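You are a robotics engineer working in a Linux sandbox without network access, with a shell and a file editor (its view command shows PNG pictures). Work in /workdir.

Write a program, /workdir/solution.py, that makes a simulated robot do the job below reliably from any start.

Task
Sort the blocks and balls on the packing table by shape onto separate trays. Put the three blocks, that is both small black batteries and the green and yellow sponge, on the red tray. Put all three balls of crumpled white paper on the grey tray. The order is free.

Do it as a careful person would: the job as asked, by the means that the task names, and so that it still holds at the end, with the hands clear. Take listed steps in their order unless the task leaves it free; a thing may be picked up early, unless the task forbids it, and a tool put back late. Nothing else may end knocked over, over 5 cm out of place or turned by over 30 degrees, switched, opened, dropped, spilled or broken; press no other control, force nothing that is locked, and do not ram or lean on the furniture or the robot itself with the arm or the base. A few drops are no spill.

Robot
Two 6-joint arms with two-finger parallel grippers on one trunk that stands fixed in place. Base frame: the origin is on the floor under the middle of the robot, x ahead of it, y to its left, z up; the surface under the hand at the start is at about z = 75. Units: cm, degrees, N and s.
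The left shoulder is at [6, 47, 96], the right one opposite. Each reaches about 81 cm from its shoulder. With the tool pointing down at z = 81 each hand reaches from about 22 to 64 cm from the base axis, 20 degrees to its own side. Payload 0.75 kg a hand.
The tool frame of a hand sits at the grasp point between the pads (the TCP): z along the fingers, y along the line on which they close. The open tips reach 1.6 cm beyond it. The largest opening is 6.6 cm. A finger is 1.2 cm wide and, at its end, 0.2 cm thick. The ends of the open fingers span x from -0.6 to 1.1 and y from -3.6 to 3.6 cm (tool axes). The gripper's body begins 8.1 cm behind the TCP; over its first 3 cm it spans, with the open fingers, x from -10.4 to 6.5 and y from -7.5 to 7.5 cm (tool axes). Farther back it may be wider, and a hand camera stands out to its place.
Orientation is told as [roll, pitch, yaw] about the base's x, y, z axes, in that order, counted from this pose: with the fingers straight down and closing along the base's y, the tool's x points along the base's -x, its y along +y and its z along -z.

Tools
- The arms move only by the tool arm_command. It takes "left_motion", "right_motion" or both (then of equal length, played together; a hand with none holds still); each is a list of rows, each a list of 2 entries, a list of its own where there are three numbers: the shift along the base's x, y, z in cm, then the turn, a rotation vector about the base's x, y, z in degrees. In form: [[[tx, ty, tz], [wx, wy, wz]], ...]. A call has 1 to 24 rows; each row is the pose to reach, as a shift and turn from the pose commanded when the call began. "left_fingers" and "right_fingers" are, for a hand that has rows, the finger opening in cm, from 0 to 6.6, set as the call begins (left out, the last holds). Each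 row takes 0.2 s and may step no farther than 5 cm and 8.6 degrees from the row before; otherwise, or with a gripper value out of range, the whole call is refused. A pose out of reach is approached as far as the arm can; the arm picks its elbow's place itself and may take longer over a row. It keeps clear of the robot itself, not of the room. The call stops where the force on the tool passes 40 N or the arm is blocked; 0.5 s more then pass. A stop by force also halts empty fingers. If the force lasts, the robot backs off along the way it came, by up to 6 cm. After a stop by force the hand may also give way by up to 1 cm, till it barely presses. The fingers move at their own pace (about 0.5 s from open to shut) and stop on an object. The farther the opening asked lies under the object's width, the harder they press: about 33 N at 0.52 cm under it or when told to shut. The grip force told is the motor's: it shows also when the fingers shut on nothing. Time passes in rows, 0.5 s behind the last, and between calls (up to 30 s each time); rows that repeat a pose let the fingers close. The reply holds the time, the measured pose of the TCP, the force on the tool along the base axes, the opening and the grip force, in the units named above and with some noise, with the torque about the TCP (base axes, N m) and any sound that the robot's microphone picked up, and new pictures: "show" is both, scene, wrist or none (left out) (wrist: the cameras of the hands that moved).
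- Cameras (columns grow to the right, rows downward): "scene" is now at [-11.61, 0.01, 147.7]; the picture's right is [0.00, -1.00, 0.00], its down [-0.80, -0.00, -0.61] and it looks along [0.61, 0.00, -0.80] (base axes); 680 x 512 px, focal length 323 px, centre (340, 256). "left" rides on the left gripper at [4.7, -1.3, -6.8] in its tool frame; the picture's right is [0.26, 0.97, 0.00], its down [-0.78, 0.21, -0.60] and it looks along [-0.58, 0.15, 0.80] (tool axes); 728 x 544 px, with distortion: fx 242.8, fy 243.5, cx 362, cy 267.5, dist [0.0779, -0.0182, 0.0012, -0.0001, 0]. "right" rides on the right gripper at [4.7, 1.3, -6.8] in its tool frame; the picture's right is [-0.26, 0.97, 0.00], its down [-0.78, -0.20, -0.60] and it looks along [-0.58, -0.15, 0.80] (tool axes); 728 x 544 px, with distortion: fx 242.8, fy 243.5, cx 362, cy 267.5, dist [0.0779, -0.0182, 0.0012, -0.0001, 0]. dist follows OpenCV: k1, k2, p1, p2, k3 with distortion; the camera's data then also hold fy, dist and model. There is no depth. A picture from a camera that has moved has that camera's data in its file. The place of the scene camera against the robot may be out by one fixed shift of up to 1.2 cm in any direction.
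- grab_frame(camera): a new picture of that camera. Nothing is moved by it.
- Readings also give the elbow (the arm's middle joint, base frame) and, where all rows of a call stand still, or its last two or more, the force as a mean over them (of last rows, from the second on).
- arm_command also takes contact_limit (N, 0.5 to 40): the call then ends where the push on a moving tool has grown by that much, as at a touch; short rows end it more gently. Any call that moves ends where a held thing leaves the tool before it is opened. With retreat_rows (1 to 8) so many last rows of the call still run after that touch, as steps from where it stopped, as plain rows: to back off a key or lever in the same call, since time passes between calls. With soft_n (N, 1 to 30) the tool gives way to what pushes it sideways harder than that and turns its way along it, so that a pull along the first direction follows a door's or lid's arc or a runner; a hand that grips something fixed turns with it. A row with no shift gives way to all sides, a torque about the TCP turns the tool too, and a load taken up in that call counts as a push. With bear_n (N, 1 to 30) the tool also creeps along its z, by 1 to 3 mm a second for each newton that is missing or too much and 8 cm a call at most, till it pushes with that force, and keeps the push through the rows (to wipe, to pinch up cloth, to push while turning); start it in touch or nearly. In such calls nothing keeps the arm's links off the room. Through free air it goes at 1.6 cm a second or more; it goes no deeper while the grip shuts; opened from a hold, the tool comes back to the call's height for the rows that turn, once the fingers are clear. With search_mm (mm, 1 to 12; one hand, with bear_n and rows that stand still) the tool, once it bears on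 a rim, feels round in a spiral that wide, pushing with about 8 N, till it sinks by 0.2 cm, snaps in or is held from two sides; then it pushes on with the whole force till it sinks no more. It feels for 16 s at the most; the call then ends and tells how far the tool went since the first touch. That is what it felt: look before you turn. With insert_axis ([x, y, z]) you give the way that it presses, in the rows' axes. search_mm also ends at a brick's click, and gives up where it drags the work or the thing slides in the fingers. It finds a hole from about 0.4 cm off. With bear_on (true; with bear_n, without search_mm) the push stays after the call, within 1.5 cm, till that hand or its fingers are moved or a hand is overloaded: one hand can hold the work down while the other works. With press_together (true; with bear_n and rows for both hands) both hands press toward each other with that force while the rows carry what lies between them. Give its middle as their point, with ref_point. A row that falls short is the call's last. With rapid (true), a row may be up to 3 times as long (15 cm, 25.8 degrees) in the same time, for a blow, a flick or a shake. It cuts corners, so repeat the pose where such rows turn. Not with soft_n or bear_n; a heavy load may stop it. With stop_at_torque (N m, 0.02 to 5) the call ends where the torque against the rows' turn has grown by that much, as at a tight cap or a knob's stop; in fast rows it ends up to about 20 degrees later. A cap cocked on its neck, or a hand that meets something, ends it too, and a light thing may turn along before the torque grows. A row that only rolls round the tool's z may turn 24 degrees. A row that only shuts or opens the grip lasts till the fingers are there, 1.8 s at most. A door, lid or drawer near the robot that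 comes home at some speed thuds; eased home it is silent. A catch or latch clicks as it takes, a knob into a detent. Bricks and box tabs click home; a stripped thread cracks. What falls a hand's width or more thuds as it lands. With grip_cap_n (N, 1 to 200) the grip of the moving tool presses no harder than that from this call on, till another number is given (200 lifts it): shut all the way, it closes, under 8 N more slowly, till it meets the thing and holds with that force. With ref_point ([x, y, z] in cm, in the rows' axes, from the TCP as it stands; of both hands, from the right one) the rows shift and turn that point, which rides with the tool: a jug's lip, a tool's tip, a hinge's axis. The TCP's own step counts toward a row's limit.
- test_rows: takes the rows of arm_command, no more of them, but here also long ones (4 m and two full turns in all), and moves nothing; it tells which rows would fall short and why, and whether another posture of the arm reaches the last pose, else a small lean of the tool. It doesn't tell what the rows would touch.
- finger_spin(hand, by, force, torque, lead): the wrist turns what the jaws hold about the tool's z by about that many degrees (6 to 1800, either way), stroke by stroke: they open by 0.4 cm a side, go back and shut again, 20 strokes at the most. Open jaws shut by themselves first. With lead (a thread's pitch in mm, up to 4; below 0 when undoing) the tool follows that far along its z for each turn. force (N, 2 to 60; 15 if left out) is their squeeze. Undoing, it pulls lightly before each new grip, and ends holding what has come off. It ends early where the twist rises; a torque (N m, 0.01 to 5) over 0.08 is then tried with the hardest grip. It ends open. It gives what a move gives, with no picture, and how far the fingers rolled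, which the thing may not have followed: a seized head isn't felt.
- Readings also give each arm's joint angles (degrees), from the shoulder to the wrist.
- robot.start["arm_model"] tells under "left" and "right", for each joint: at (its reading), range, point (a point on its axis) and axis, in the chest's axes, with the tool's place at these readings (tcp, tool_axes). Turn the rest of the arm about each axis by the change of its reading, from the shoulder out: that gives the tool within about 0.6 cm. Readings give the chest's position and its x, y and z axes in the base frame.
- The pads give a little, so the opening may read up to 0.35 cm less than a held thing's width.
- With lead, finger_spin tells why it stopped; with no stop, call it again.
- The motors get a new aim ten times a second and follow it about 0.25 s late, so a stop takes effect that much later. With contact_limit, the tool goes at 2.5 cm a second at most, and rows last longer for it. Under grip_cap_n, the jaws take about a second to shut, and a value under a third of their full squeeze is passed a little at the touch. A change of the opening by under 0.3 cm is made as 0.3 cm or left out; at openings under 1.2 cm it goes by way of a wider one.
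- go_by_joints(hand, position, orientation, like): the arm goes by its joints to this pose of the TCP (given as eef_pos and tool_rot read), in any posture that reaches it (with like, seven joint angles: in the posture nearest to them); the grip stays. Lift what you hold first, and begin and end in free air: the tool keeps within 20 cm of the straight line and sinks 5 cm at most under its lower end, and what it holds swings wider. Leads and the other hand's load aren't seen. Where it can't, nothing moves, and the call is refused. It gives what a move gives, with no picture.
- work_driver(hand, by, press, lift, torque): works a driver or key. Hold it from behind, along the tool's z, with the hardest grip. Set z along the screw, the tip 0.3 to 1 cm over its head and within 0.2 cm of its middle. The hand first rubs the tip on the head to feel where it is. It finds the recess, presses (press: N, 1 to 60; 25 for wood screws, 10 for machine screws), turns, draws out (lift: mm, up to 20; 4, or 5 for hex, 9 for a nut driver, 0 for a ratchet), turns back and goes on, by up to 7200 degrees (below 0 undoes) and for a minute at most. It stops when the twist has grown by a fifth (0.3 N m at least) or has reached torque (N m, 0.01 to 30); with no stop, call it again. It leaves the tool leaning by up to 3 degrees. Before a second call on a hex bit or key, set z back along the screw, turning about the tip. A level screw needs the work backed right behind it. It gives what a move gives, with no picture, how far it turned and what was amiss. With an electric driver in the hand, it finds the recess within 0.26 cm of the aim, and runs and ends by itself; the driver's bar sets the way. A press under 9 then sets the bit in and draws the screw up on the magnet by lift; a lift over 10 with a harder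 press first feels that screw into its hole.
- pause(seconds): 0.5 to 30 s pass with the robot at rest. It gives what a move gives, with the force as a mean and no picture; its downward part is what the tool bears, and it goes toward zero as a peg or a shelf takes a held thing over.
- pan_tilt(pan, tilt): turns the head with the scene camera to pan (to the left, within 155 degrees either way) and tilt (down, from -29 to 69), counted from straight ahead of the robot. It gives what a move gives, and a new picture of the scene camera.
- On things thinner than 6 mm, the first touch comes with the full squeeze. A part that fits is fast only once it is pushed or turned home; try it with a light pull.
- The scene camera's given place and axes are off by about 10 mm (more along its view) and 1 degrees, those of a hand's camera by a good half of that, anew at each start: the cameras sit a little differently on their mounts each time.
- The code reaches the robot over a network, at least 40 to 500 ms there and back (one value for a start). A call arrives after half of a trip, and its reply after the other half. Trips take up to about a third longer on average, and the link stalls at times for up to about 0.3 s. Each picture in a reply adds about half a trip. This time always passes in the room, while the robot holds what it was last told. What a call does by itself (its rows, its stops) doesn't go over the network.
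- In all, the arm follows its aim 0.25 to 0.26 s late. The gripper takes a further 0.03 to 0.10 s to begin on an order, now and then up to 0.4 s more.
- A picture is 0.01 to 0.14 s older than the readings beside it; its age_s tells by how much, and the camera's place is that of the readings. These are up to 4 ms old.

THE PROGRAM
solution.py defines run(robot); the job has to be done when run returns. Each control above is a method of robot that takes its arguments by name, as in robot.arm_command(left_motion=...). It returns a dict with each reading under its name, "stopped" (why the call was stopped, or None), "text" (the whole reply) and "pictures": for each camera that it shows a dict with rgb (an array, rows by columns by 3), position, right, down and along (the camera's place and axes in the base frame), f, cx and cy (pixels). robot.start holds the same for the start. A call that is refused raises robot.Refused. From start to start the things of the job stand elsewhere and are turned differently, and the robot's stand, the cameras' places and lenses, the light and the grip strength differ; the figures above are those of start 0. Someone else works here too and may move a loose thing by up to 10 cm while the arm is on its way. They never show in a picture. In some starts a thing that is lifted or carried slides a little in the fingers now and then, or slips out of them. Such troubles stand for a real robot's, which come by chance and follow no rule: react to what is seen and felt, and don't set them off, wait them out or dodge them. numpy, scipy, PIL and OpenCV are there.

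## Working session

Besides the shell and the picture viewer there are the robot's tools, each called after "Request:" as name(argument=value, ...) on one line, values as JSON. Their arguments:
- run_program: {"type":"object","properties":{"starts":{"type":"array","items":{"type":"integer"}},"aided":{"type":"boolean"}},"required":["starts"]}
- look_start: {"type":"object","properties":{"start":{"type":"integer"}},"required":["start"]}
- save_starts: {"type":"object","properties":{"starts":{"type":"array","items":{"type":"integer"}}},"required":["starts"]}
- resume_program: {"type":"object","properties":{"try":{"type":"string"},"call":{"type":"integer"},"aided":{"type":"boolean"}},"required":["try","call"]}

Start 0 reads:
clock: 0.0
left_eef_pos: [38.2, 33.49, 99.62]
left_tool_rot: [0.4, 0.5, -0.2]
left_wrist_force: [0.5, 0.7, 0.3]
left_wrist_torque: [-0.04, -0.04, -0.02]
left_width: 6.6
left_grasp_force: 0.1
left_joint angles: [22.8, -0.2, 0.0, 102.6, -0.1, 78.3, 22.7]
left_elbow: [11.39, 44.7, 125.99]
right_eef_pos: [35.05, -5.12, 102.95]
right_tool_rot: [-0.7, 0.4, 0.0]
right_wrist_force: [0.0, 0.5, 0.6]
right_wrist_torque: [-0.02, 0.0, -0.04]
right_width: 6.6
right_grasp_force: 0.0
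right_joint angles: [55.3, 34.1, 0.0, 45.4, 0.0, 101.3, 55.2]
right_elbow: [18.41, -29.1, 117.5]
chest position: [0.01, -0.0, 95.99]
chest axes: [[1.0, -0.0002, 0.0], [0.0002, 1.0, 0.0], [0.0, 0.0, 1.0]]
head pan, tilt: [0.1, 52.7]
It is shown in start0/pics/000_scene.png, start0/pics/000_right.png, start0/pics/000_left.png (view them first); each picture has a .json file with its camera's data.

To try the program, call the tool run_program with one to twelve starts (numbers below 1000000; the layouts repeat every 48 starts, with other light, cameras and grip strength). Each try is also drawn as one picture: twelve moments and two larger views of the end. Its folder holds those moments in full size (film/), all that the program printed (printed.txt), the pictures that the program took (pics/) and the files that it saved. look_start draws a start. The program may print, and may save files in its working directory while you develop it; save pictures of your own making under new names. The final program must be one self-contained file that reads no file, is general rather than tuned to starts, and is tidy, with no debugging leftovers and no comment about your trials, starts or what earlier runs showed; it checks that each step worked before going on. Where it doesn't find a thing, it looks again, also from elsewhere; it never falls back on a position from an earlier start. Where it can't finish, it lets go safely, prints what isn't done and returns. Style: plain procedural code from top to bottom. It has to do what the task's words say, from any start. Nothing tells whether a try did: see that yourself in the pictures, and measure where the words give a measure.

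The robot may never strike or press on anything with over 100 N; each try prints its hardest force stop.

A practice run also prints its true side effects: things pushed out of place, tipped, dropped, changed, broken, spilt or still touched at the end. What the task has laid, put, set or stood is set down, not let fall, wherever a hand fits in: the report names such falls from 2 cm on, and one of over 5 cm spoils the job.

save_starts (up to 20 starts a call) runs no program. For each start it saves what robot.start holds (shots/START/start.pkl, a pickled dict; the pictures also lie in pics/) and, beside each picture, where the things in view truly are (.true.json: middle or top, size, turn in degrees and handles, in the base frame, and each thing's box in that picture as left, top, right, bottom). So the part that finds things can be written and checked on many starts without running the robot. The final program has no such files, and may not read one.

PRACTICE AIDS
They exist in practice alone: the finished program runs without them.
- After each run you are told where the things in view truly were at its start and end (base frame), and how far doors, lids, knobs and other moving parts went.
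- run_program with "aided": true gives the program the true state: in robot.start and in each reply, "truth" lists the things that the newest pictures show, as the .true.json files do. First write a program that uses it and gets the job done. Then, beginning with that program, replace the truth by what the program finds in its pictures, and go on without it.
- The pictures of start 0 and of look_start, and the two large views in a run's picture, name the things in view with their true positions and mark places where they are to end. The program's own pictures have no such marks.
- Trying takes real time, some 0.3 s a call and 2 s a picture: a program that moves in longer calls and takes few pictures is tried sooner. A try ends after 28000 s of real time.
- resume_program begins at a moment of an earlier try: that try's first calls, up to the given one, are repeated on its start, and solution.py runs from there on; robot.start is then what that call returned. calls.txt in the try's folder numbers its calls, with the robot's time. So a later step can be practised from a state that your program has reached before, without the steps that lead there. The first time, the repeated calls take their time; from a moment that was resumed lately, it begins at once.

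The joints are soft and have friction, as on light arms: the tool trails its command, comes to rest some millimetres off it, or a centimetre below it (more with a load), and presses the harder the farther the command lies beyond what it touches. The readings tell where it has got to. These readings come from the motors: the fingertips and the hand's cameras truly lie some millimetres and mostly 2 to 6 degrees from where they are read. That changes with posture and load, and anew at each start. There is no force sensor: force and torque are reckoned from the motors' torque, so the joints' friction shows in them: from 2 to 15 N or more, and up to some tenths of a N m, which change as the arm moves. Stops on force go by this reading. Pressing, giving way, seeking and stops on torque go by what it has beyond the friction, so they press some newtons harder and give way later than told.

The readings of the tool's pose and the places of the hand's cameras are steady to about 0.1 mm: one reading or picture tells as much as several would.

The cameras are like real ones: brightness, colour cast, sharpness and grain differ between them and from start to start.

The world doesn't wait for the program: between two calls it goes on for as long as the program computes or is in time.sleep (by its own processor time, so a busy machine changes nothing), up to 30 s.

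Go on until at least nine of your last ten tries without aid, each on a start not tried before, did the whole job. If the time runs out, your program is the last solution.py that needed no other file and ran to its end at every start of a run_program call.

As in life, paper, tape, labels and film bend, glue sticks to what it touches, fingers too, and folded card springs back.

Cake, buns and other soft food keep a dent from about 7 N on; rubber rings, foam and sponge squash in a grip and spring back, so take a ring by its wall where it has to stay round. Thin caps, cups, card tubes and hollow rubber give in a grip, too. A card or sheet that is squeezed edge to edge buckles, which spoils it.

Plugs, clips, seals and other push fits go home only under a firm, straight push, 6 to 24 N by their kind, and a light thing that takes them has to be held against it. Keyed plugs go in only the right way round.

```bash
cd /workdir; ls -laR . | head -50; cat start0/pics/*.json; nproc; python3 -c "import cv2, scipy, numpy; print(cv2.__version__, scipy.__version__, numpy.__version__)"; pip list 2>/dev/null
```

```text
.:
total 16
drwxr-xr-x  4 agent agent 4096 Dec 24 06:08 .
drwxr-xr-x 22 root  root  4096 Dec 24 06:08 ..
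drwxr-xr-x  2 agent agent 4096 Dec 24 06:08 pics
drwxr-xr-x  3 agent agent 4096 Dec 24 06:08 start0

./pics:
total 8
drwxr-xr-x 2 agent agent 4096 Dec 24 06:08 .
drwxr-xr-x 4 agent agent 4096 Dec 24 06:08 ..

./start0:
total 12
drwxr-xr-x 3 agent agent 4096 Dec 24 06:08 .
drwxr-xr-x 4 agent agent 4096 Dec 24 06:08 ..
drwxr-xr-x 2 agent agent 4096 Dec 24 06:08 pics

./start0/pics:
total 1520
drwxr-xr-x 2 agent agent   4096 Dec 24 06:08 .
drwxr-xr-x 3 agent agent   4096 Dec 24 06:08 ..
-rw-r--r-- 1 agent agent    274 Jan  1  1970 000_left.json
-rw-r--r-- 1 agent agent 573879 Jan  1  1970 000_left.png
-rw-r--r-- 1 agent agent    275 Jan  1  1970 000_right.json
-rw-r--r-- 1 agent agent 510066 Jan  1  1970 000_right.png
-rw-r--r-- 1 agent agent    192 Jan  1  1970 000_scene.json
-rw-r--r-- 1 agent agent 445670 Jan  1  1970 000_scene.png
{"position": [33.53, 32.19, 106.41], "right": [-0.2531, 0.9674, 0.0085], "down": [0.7825, 0.1996, 0.5897], "along": [0.5688, 0.156, -0.8076], "f": 242.8, "cx": 362.0, "cy": 267.5, "fy": 243.5, "dist": [0.0779, -0.0182, 0.0012, -0.0001, 0], "model": "radial", "age_s": 0.046}{"position": [30.34, -3.7, 109.61], "right": [0.2559, 0.9666, -0.0145], "down": [0.7809, -0.1978, 0.5925], "along": [0.5698, -0.163, -0.8055], "f": 242.8, "cx": 362.0, "cy": 267.5, "fy": 243.5, "dist": [0.0779, -0.0182, 0.0012, -0.0001, 0], "model": "radial", "age_s": 0.045}{"position": [-11.61, 0.01, 147.7], "right": [0.0009, -1.0, 0.0], "down": [-0.7951, -0.0007, -0.6064], "along": [0.6064, 0.0005, -0.7951], "f": 323.1, "cx": 340.0, "cy": 256.0, "age_s": 0.048}2
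4.12.0 1.16.1 2.3.5
```

View /workdir/start0/pics/000_scene.png

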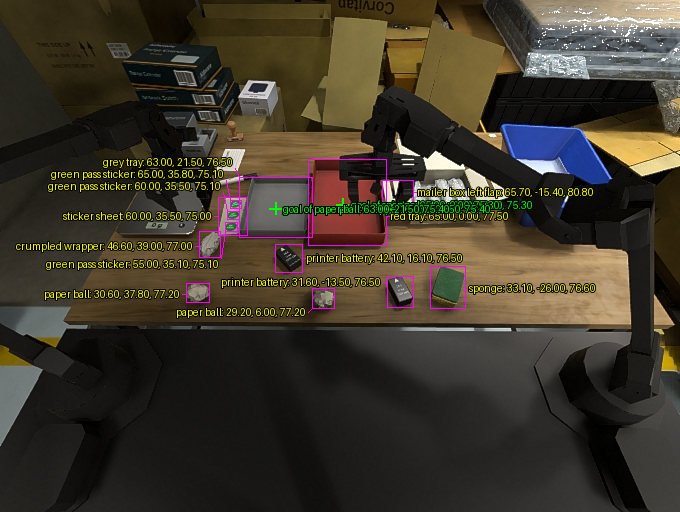

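View /workdir/start0/pics/000_right.png

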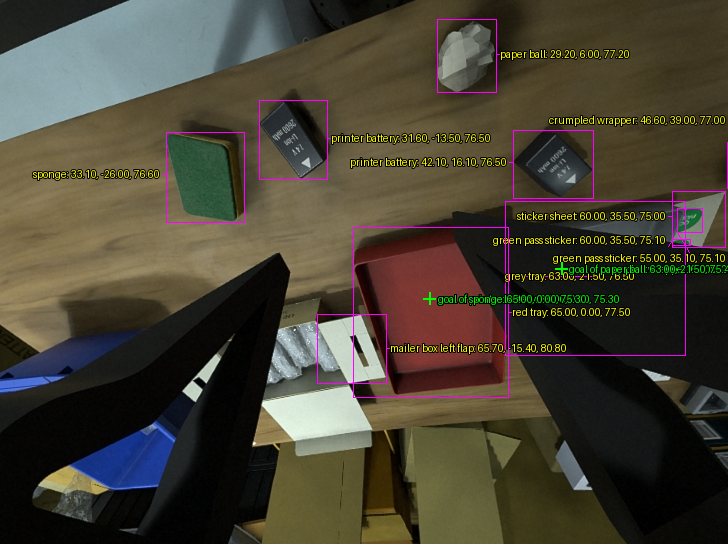

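View /workdir/start0/pics/000_left.png

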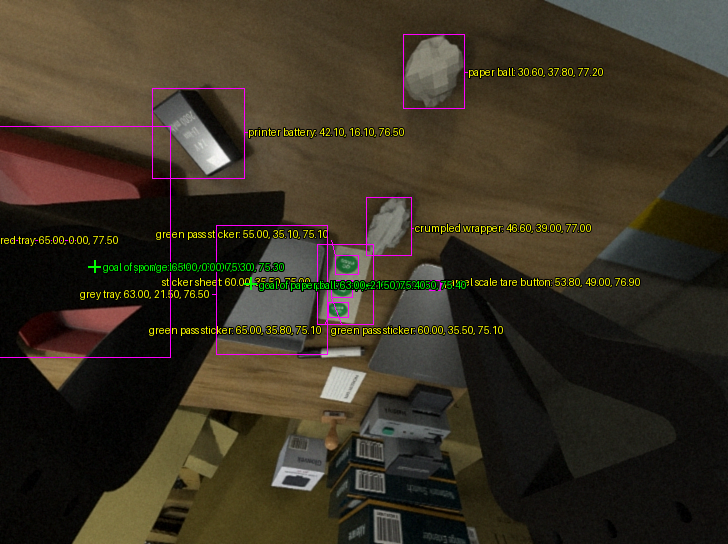

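Request:
save_starts(starts=[0,1,2,3,4,5,6,7,8,9,10,11,12,13,14,15,16,17,18,19])

```text
shots/0: start.pkl, pics/000_scene.true.json, pics/000_right.true.json, pics/000_left.true.json
shots/1: start.pkl, pics/000_scene.true.json, pics/000_right.true.json, pics/000_left.true.json
shots/2: start.pkl, pics/000_scene.true.json, pics/000_right.true.json, pics/000_left.true.json
shots/3: start.pkl, pics/000_scene.true.json, pics/000_right.true.json, pics/000_left.true.json
shots/4: start.pkl, pics/000_scene.true.json, pics/000_right.true.json, pics/000_left.true.json
shots/5: start.pkl, pics/000_scene.true.json, pics/000_right.true.json, pics/000_left.true.json
shots/6: start.pkl, pics/000_scene.true.json, pics/000_right.true.json, pics/000_left.true.json
shots/7: start.pkl, pics/000_scene.true.json, pics/000_right.true.json, pics/000_left.true.json
shots/8: start.pkl, pics/000_scene.true.json, pics/000_right.true.json, pics/000_left.true.json
shots/9: start.pkl, pics/000_scene.true.json, pics/000_right.true.json, pics/000_left.true.json
shots/10: start.pkl, pics/000_scene.true.json, pics/000_right.true.json, pics/000_left.true.json
shots/11: start.pkl, pics/000_scene.true.json, pics/000_right.true.json, pics/000_left.true.json
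shots/12: start.pkl, pics/000_scene.true.json, pics/000_right.true.json, pics/000_left.true.json
shots/13: start.pkl, pics/000_scene.true.json, pics/000_right.true.json, pics/000_left.true.json
shots/14: start.pkl, pics/000_scene.true.json, pics/000_right.true.json, pics/000_left.true.json
shots/15: start.pkl, pics/000_scene.true.json, pics/000_right.true.json, pics/000_left.true.json
shots/16: start.pkl, pics/000_scene.true.json, pics/000_right.true.json, pics/000_left.true.json
shots/17: start.pkl, pics/000_scene.true.json, pics/000_right.true.json, pics/000_left.true.json
shots/18: start.pkl, pics/000_scene.true.json, pics/000_right.true.json, pics/000_left.true.json
shots/19: start.pkl, pics/000_scene.true.json, pics/000_right.true.json, pics/000_left.true.json
```

```bash
cd /workdir; ls -R shots/0; cat shots/0/pics/000_scene.true.json; python3 -c "
import pickle
d=pickle.load(open('shots/0/start.pkl','rb'))
for k,v in d.items():
    if k=='pictures':
        for c,p in v.items(): print(c,{a:(b.shape if a=='rgb' else b) for a,b in p.items()})
    else: print(k,':',v)
"; free -g
```

```text
shots/0:
pics
start.pkl

shots/0/pics:
000_left.json
000_left.png
000_left.true.json
000_right.json
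000_right.png
000_right.true.json
000_scene.json
000_scene.png
000_scene.true.json
{"time_s": 0.0, "things": [{"name": "printer battery", "centre": [31.6, -13.5, 76.5], "size": [4.0, 7.0, 3.0], "yaw": -71.0, "tilt": 0, "foot_top_z": [75.0, 78.0], "box": [387, 276, 413, 307]}, {"name": "red tray", "top": [65.0, 0.0, 75.3], "size": [21.0, 33.0], "yaw": -90.0}, {"name": "printer battery", "centre": [42.1, 16.1, 76.5], "size": [4.0, 7.0, 3.0], "yaw": -49.0, "tilt": 0, "foot_top_z": [75.0, 78.0], "box": [275, 244, 302, 272]}, {"name": "sponge", "centre": [33.1, -26.0, 76.6], "corners": [[38.4, -25.1, 75.3], [30.2, -21.4, 75.3], [27.8, -26.9, 75.3], [36.0, -30.6, 77.9]], "top_z": 78.2, "box": [430, 266, 465, 308]}, {"name": "crumpled wrapper", "centre": [46.6, 39.0, 77.0], "size": [9.0, 5.0, 4.0], "yaw": -11.0, "tilt": 0, "foot_top_z": [75.0, 79.0], "box": [199, 231, 220, 257]}, {"name": "grey tray", "top": [63.0, 21.5, 75.4], "size": [19.0, 23.0], "yaw": -90.0}, {"name": "paper ball", "centre": [29.2, 6.0, 77.2], "size": [5.5, 5.0, 4.5], "yaw": -81.0, "tilt": 0, "foot_top_z": [75.0, 79.5], "box": [312, 288, 334, 308]}, {"name": "paper ball", "centre": [30.6, 37.8, 77.2], "size": [5.5, 5.0, 4.5], "yaw": 124.0, "tilt": 0, "foot_top_z": [75.0, 79.5], "box": [186, 283, 209, 302]}, {"name": "green pass sticker", "centre": [55.0, 35.1, 75.1], "size": [3.6, 3.6, 0.0], "yaw": -90.0, "tilt": 0, "foot_top_z": [75.0, 75.1], "box": [225, 222, 237, 231]}, {"name": "parcel scale tare button", "centre": [53.8, 49.0, 76.9], "handles": [[53.8, 49.0, 77.1]], "moves": "slides", "axis": [0.0, 0.0, -1.0], "now": -0.0, "shut_open": [0.0, 0.2]}, {"name": "green pass sticker", "centre": [60.0, 35.5, 75.1], "size": [3.6, 3.6, 0.0], "yaw": -80.0, "tilt": 0, "foot_top_z": [75.0, 75.1], "box": [227, 211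, 239, 219]}, {"name": "sticker sheet", "centre": [60.0, 35.5, 75.0], "size": [7.0, 16.0, 0.0], "yaw": -86.0, "tilt": 0, "foot_top_z": [75.0, 75.0], "box": [218, 197, 247, 235]}, {"name": "green pass sticker", "centre": [65.0, 35.8, 75.1], "size": [3.6, 3.6, 0.0], "yaw": -70.0, "tilt": 0, "foot_top_z": [75.0, 75.1], "box": [230, 200, 241, 208]}, {"name": "grey tray", "centre": [63.0, 21.5, 76.5], "size": [20.0, 24.0, 3.0], "yaw": -90.0, "tilt": 0, "foot_top_z": [75.0, 78.0], "box": [239, 177, 312, 237]}, {"name": "mailer box left flap", "centre": [65.7, -15.4, 80.8], "handles": [[65.3, -12.2, 80.7]], "moves": "turns", "axis": [-1.0, -0.04, 0.0], "pivot": [65.6, -19.2, 80.8], "now": 180.1, "shut_open": [0.0, 180.0], "box": [382, 180, 413, 209]}, {"name": "red tray", "centre": [65.0, 0.0, 77.5], "size": [22.0, 34.0, 5.0], "yaw": -90.0, "tilt": 0, "foot_top_z": [75.0, 80.0], "box": [308, 159, 386, 245]}]}stopped : None
text : clock: 0.0
left_eef_pos: [38.2, 33.49, 99.62]
left_tool_rot: [0.4, 0.5, -0.2]
left_wrist_force: [0.5, 0.7, 0.3]
left_wrist_torque: [-0.04, -0.04, -0.02]
left_width: 6.6
left_grasp_force: 0.1
left_joint angles: [22.8, -0.2, 0.0, 102.6, -0.1, 78.3, 22.7]
left_elbow: [11.39, 44.7, 125.99]
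right_eef_pos: [35.05, -5.12, 102.95]
right_tool_rot: [-0.7, 0.4, 0.0]
right_wrist_force: [0.0, 0.5, 0.6]
right_wrist_torque: [-0.02, 0.0, -0.04]
right_width: 6.6
right_grasp_force: 0.0
right_joint angles: [55.3, 34.1, 0.0, 45.4, 0.0, 101.3, 55.2]
right_elbow: [18.41, -29.1, 117.5]
chest position: [0.01, -0.0, 95.99]
chest axes: [[1.0, -0.0002, 0.0], [0.0002, 1.0, 0.0], [0.0, 0.0, 1.0]]
head pan, tilt: [0.1, 52.7]
clock : 0.0
left_eef_pos : [38.2, 33.49, 99.62]
left_tool_rot : [0.4, 0.5, -0.2]
left_wrist_force : [0.5, 0.7, 0.3]
left_wrist_torque : [-0.04, -0.04, -0.02]
left_width : 6.6
left_grasp_force : 0.1
left_joint angles : [22.8, -0.2, 0.0, 102.6, -0.1, 78.3, 22.7]
left_elbow : [11.39, 44.7, 125.99]
right_eef_pos : [35.05, -5.12, 102.95]
right_tool_rot : [-0.7, 0.4, 0.0]
right_wrist_force : [0.0, 0.5, 0.6]
right_wrist_torque : [-0.02, 0.0, -0.04]
right_width : 6.6
right_grasp_force : 0.0
right_joint angles : [55.3, 34.1, 0.0, 45.4, 0.0, 101.3, 55.2]
right_elbow : [18.41, -29.1, 117.5]
chest position : [0.01, -0.0, 95.99]
chest axes : [[1.0, -0.0002, 0.0], [0.0002, 1.0, 0.0], [0.0, 0.0, 1.0]]
head pan, tilt : [0.1, 52.7]
scene {'position': array([-1.161e+01,  1.000e-02,  1.477e+02]), 'right': array([ 9.e-04, -1.e+00,  0.e+00]), 'down': array([-7.951e-01, -7.000e-04, -6.064e-01]), 'along': array([ 6.064e-01,  5.000e-04, -7.951e-01]), 'f': 323.1, 'cx': 340.0, 'cy': 256.0, 'age_s': 0.048, 'rgb': (512, 680, 3)}
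right {'position': array([ 30.34,  -3.7 , 109.61]), 'right': array([ 0.2559,  0.9666, -0.0145]), 'down': array([ 0.7809, -0.1978,  0.5925]), 'along': array([ 0.5698, -0.163 , -0.8055]), 'f': 242.8, 'cx': 362.0, 'cy': 267.5, 'fy': 243.5, 'dist': array([ 0.0779, -0.0182,  0.0012, -0.0001,  0.    ]), 'model': 'radial', 'age_s': 0.045, 'rgb': (544, 728, 3)}
left {'position': array([ 33.53,  32.19, 106.41]), 'right': array([-0.2531,  0.9674,  0.0085]), 'down': array([0.7825, 0.1996, 0.5897]), 'along': array([ 0.5688,  0.156 , -0.8076]), 'f': 242.8, 'cx': 362.0, 'cy': 267.5, 'fy': 243.5, 'dist': array([ 0.0779, -0.0182,  0.0012, -0.0001,  0.    ]), 'model': 'radial', 'age_s': 0.046, 'rgb': (544, 728, 3)}
arm_model : {'left': {'at': [22.82, -0.23, 0.0, 102.6, -0.1, 78.31, 22.65], 'range': [[-175.0, 175.0], [-104.0, 70.0], [0.0, 0.0], [2.0, 178.0], [-175.0, 175.0], [-105.0, 126.0], [-175.0, 175.0]], 'point': [[6.0, 47.0, -4.8], [6.0, 47.0, 0.0], [6.0, 47.0, 0.0], [11.38, 44.74, 30.02], [29.39, 37.16, 25.74], [38.39, 33.37, 23.59], [38.28, 33.44, 13.12]], 'axis': [[0.0, 0.0, -1.0], [0.3878, 0.9217, 0.0], [0.0, 0.0, 0.0], [0.3878, 0.9217, 0.0], [-0.9003, 0.3788, 0.2143], [0.3882, 0.9216, 0.0018], [0.0104, -0.0063, 0.9999]], 'slides': [False, False, False, False, False, False, False], 'tcp': [38.19, 33.5, 3.62], 'tool_axes': [[-1.0, 0.0025, 0.0096], [0.0025, 1.0, 0.0063], [-0.0096, 0.0063, -0.9999]]}, 'right': {'at': [55.27, 34.14, 0.0, 45.44, -0.02, 101.29, 55.19], 'range': [[-175.0, 175.0], [-104.0, 70.0], [0.0, 0.0], [2.0, 178.0], [-175.0, 175.0], [-105.0, 126.0], [-175.0, 175.0]], 'point': [[6.0, -47.0, -4.81], [6.0, -47.0, 0.0], [6.0, -47.0, 0.0], [18.4, -29.11, 21.49], [29.61, -12.94, 25.1], [35.21, -4.86, 26.91], [35.12, -4.99, 16.44]], 'axis': [[0.0, 0.0, 1.0], [-0.8219, 0.5697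, 0.0], [0.0, 0.0, 0.0], [-0.8219, 0.5697, 0.0], [0.5603, 0.8083, 0.1808], [-0.8218, 0.5697, -0.0003], [-0.0084, -0.0126, -0.9999]], 'slides': [False, False, False, False, False, False, False], 'tcp': [35.05, -5.11, 6.94], 'tool_axes': [[-1.0, -0.0005, 0.0076], [-0.0006, 0.9999, -0.0126], [-0.0076, -0.0126, -0.9999]]}}
               total        used        free      shared  buff/cache   available
Mem:               3           0           3           0           0           3
Swap:              0           0           0
```

```bash
cd /workdir; mkdir -p dev; cat > dev/mont.py <<'E'
import pickle,sys,cv2,numpy as np
ims=[]
for s in range(int(sys.argv[1]),int(sys.argv[2])):
    d=pickle.load(open(f'shots/{s}/start.pkl','rb'))
    im=d['pictures']['scene']['rgb'][90:380,20:680].copy()
    cv2.putText(im,str(s),(5,20),0,0.7,(255,255,0),2)
    ims.append(im)
while len(ims)%2: ims.append(ims[0]*0)
m=np.vstack([np.hstack(ims[i:i+2]) for i in range(0,len(ims),2)])
cv2.imwrite(sys.argv[3],m[...,::-1])
E
python3 dev/mont.py 0 10 dev/m0.png; python3 dev/mont.py 10 20 dev/m1.png
```

```text
(no output)
```

View /workdir/dev/m0.png

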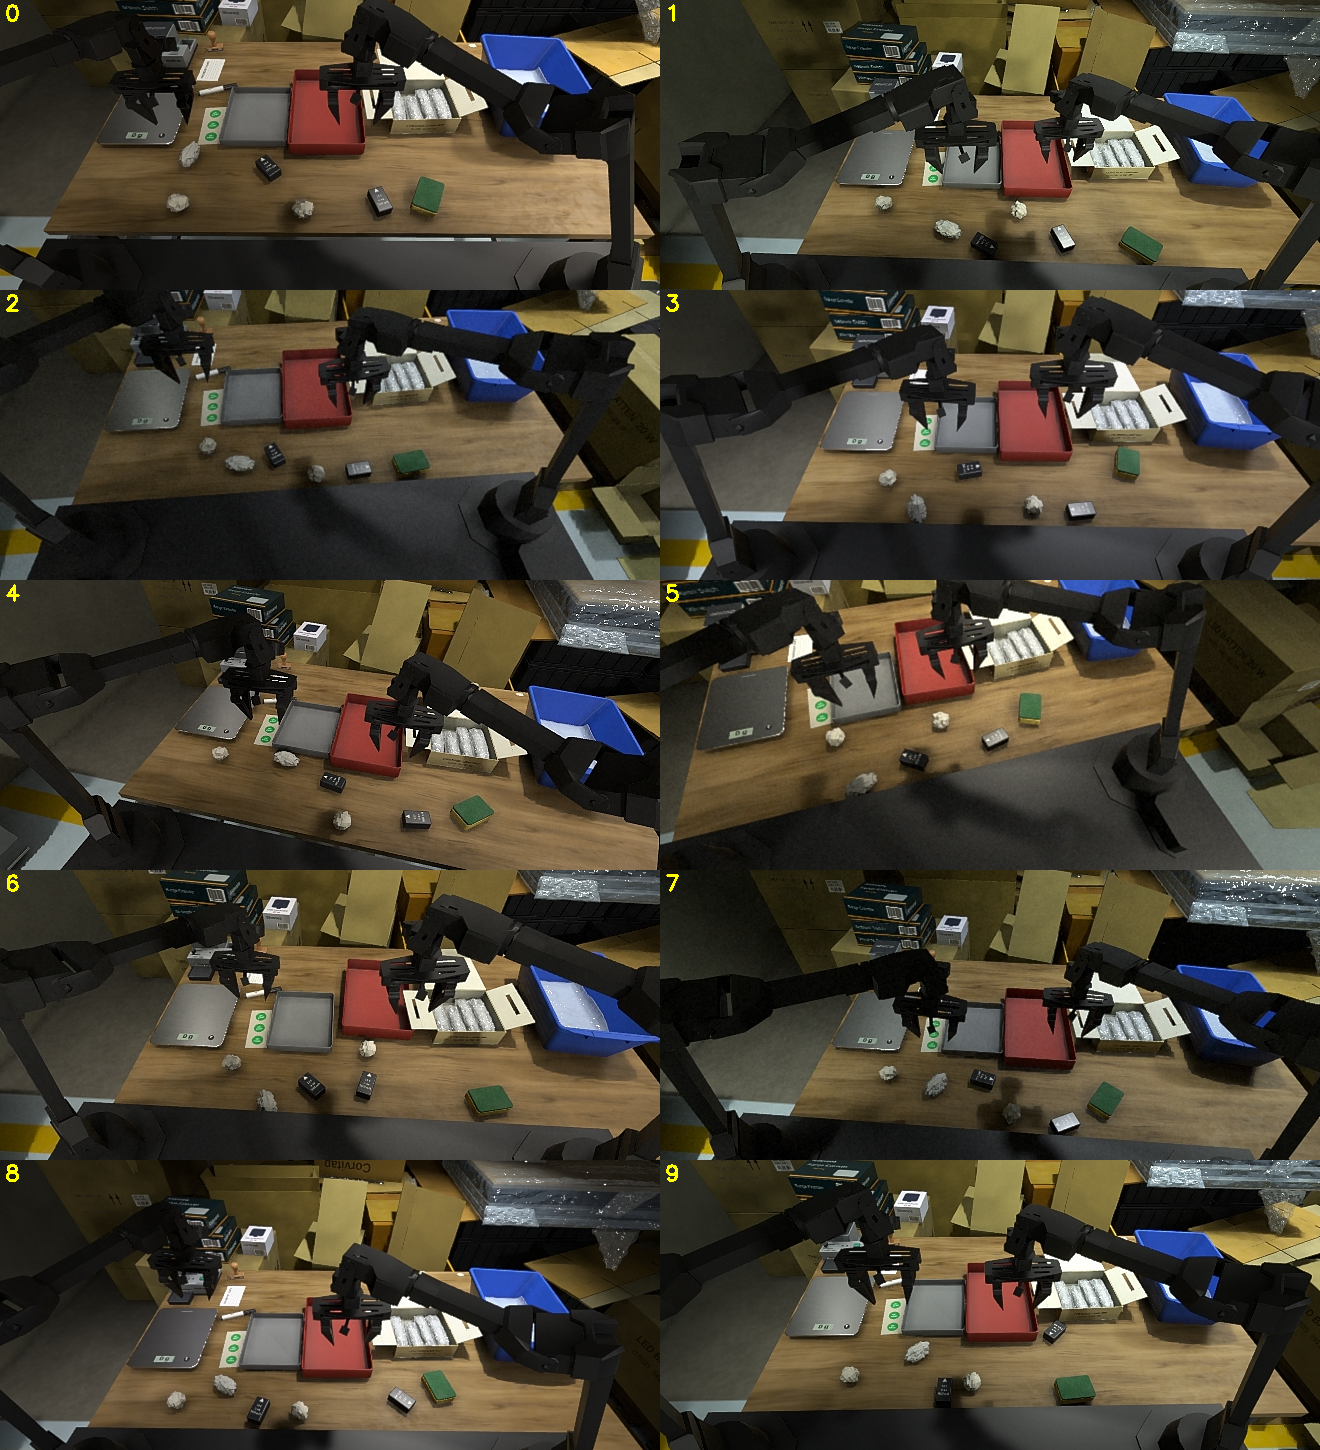

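View /workdir/dev/m1.png

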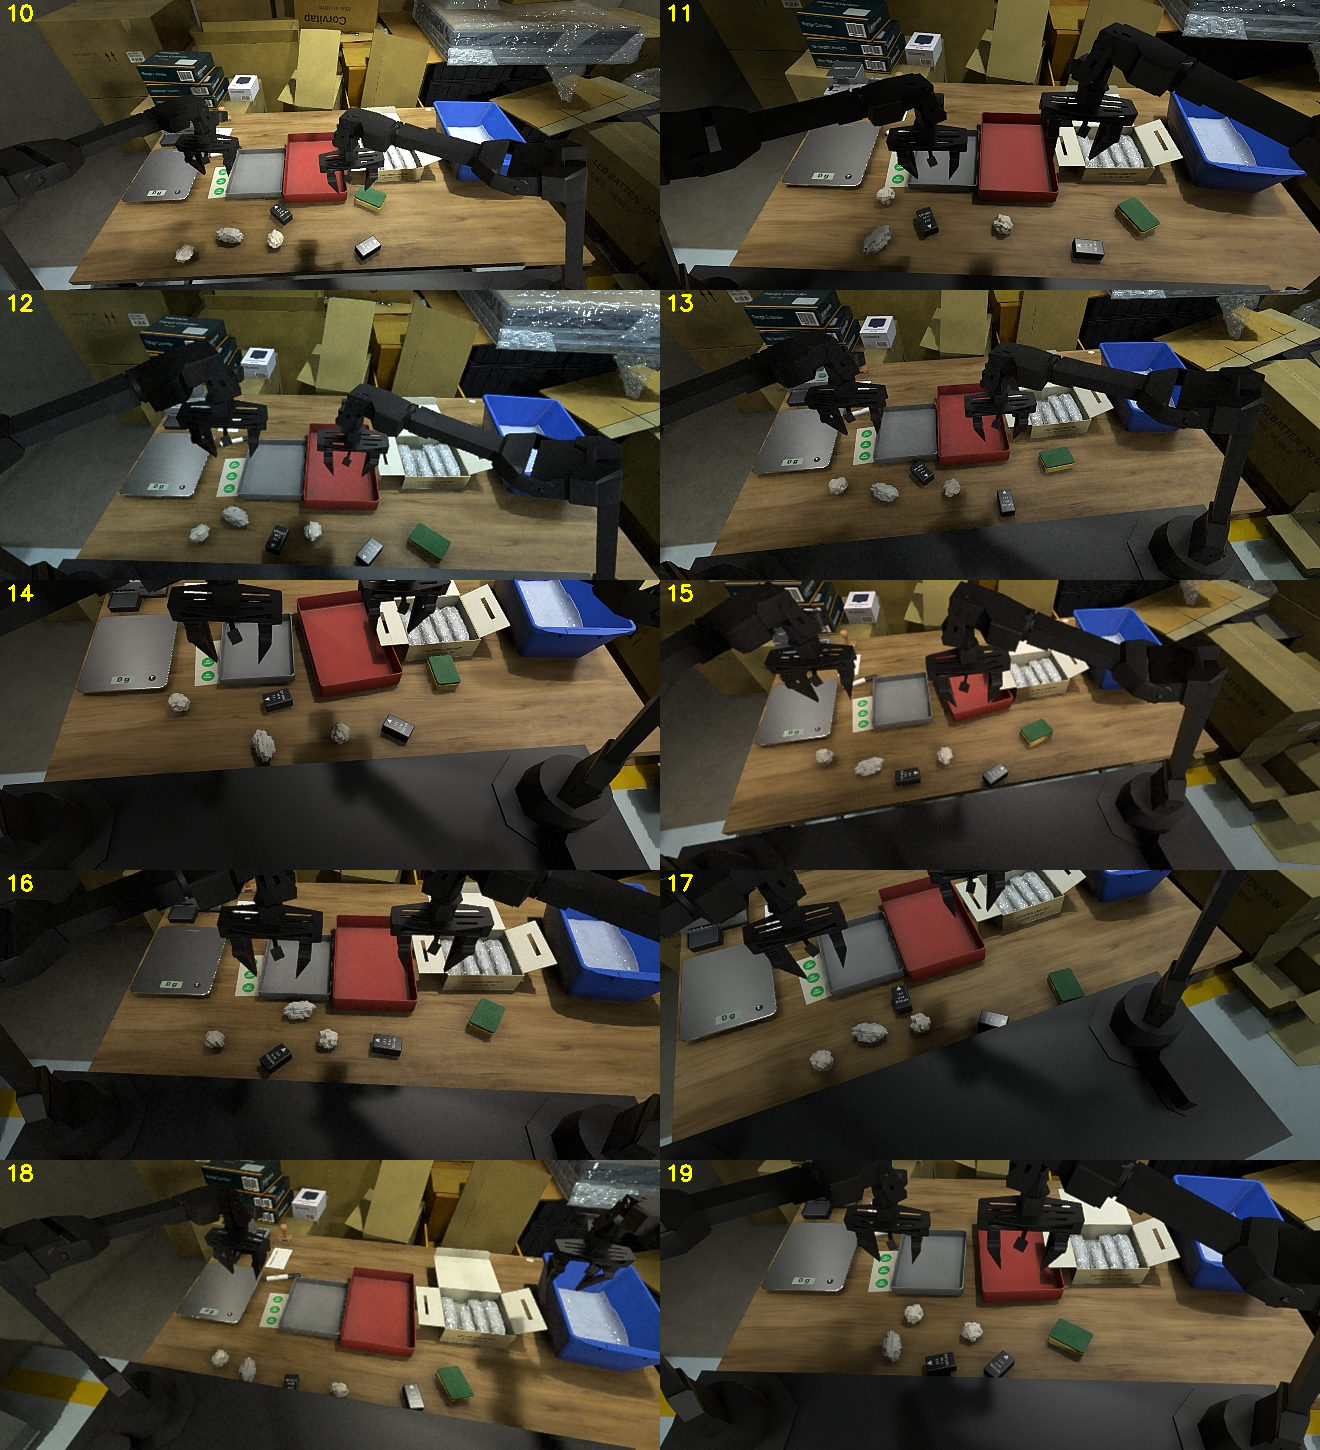

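Request:
save_starts(starts=[20,21,22,23,24,25,26,27,28,29,30,31,32,33,34,35,36,37,38,39])

```text
shots/20: start.pkl, pics/000_scene.true.json, pics/000_right.true.json, pics/000_left.true.json
shots/21: start.pkl, pics/000_scene.true.json, pics/000_right.true.json, pics/000_left.true.json
shots/22: start.pkl, pics/000_scene.true.json, pics/000_right.true.json, pics/000_left.true.json
shots/23: start.pkl, pics/000_scene.true.json, pics/000_right.true.json, pics/000_left.true.json
shots/24: start.pkl, pics/000_scene.true.json, pics/000_right.true.json, pics/000_left.true.json
shots/25: start.pkl, pics/000_scene.true.json, pics/000_right.true.json, pics/000_left.true.json
shots/26: start.pkl, pics/000_scene.true.json, pics/000_right.true.json, pics/000_left.true.json
shots/27: start.pkl, pics/000_scene.true.json, pics/000_right.true.json, pics/000_left.true.json
shots/28: start.pkl, pics/000_scene.true.json, pics/000_right.true.json, pics/000_left.true.json
shots/29: start.pkl, pics/000_scene.true.json, pics/000_right.true.json, pics/000_left.true.json
shots/30: start.pkl, pics/000_scene.true.json, pics/000_right.true.json, pics/000_left.true.json
shots/31: start.pkl, pics/000_scene.true.json, pics/000_right.true.json, pics/000_left.true.json
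shots/32: start.pkl, pics/000_scene.true.json, pics/000_right.true.json, pics/000_left.true.json
shots/33: start.pkl, pics/000_scene.true.json, pics/000_right.true.json, pics/000_left.true.json
shots/34: start.pkl, pics/000_scene.true.json, pics/000_right.true.json, pics/000_left.true.json
shots/35: start.pkl, pics/000_scene.true.json, pics/000_right.true.json, pics/000_left.true.json
shots/36: start.pkl, pics/000_scene.true.json, pics/000_right.true.json, pics/000_left.true.json
shots/37: start.pkl, pics/000_scene.true.json, pics/000_right.true.json, pics/000_left.true.json
shots/38: start.pkl, pics/000_scene.true.json, pics/000_right.true.json, pics/000_left.true.json
shots/39: start.pkl, pics/000_scene.true.json, pics/000_right.true.json, pics/000_left.true.json
```

Request:
save_starts(starts=[40,41,42,43,44,45,46,47])

```text
shots/40: start.pkl, pics/000_scene.true.json, pics/000_right.true.json, pics/000_left.true.json
shots/41: start.pkl, pics/000_scene.true.json, pics/000_right.true.json, pics/000_left.true.json
shots/42: start.pkl, pics/000_scene.true.json, pics/000_right.true.json, pics/000_left.true.json
shots/43: start.pkl, pics/000_scene.true.json, pics/000_right.true.json, pics/000_left.true.json
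shots/44: start.pkl, pics/000_scene.true.json, pics/000_right.true.json, pics/000_left.true.json
shots/45: start.pkl, pics/000_scene.true.json, pics/000_right.true.json, pics/000_left.true.json
shots/46: start.pkl, pics/000_scene.true.json, pics/000_right.true.json, pics/000_left.true.json
shots/47: start.pkl, pics/000_scene.true.json, pics/000_right.true.json, pics/000_left.true.json
```

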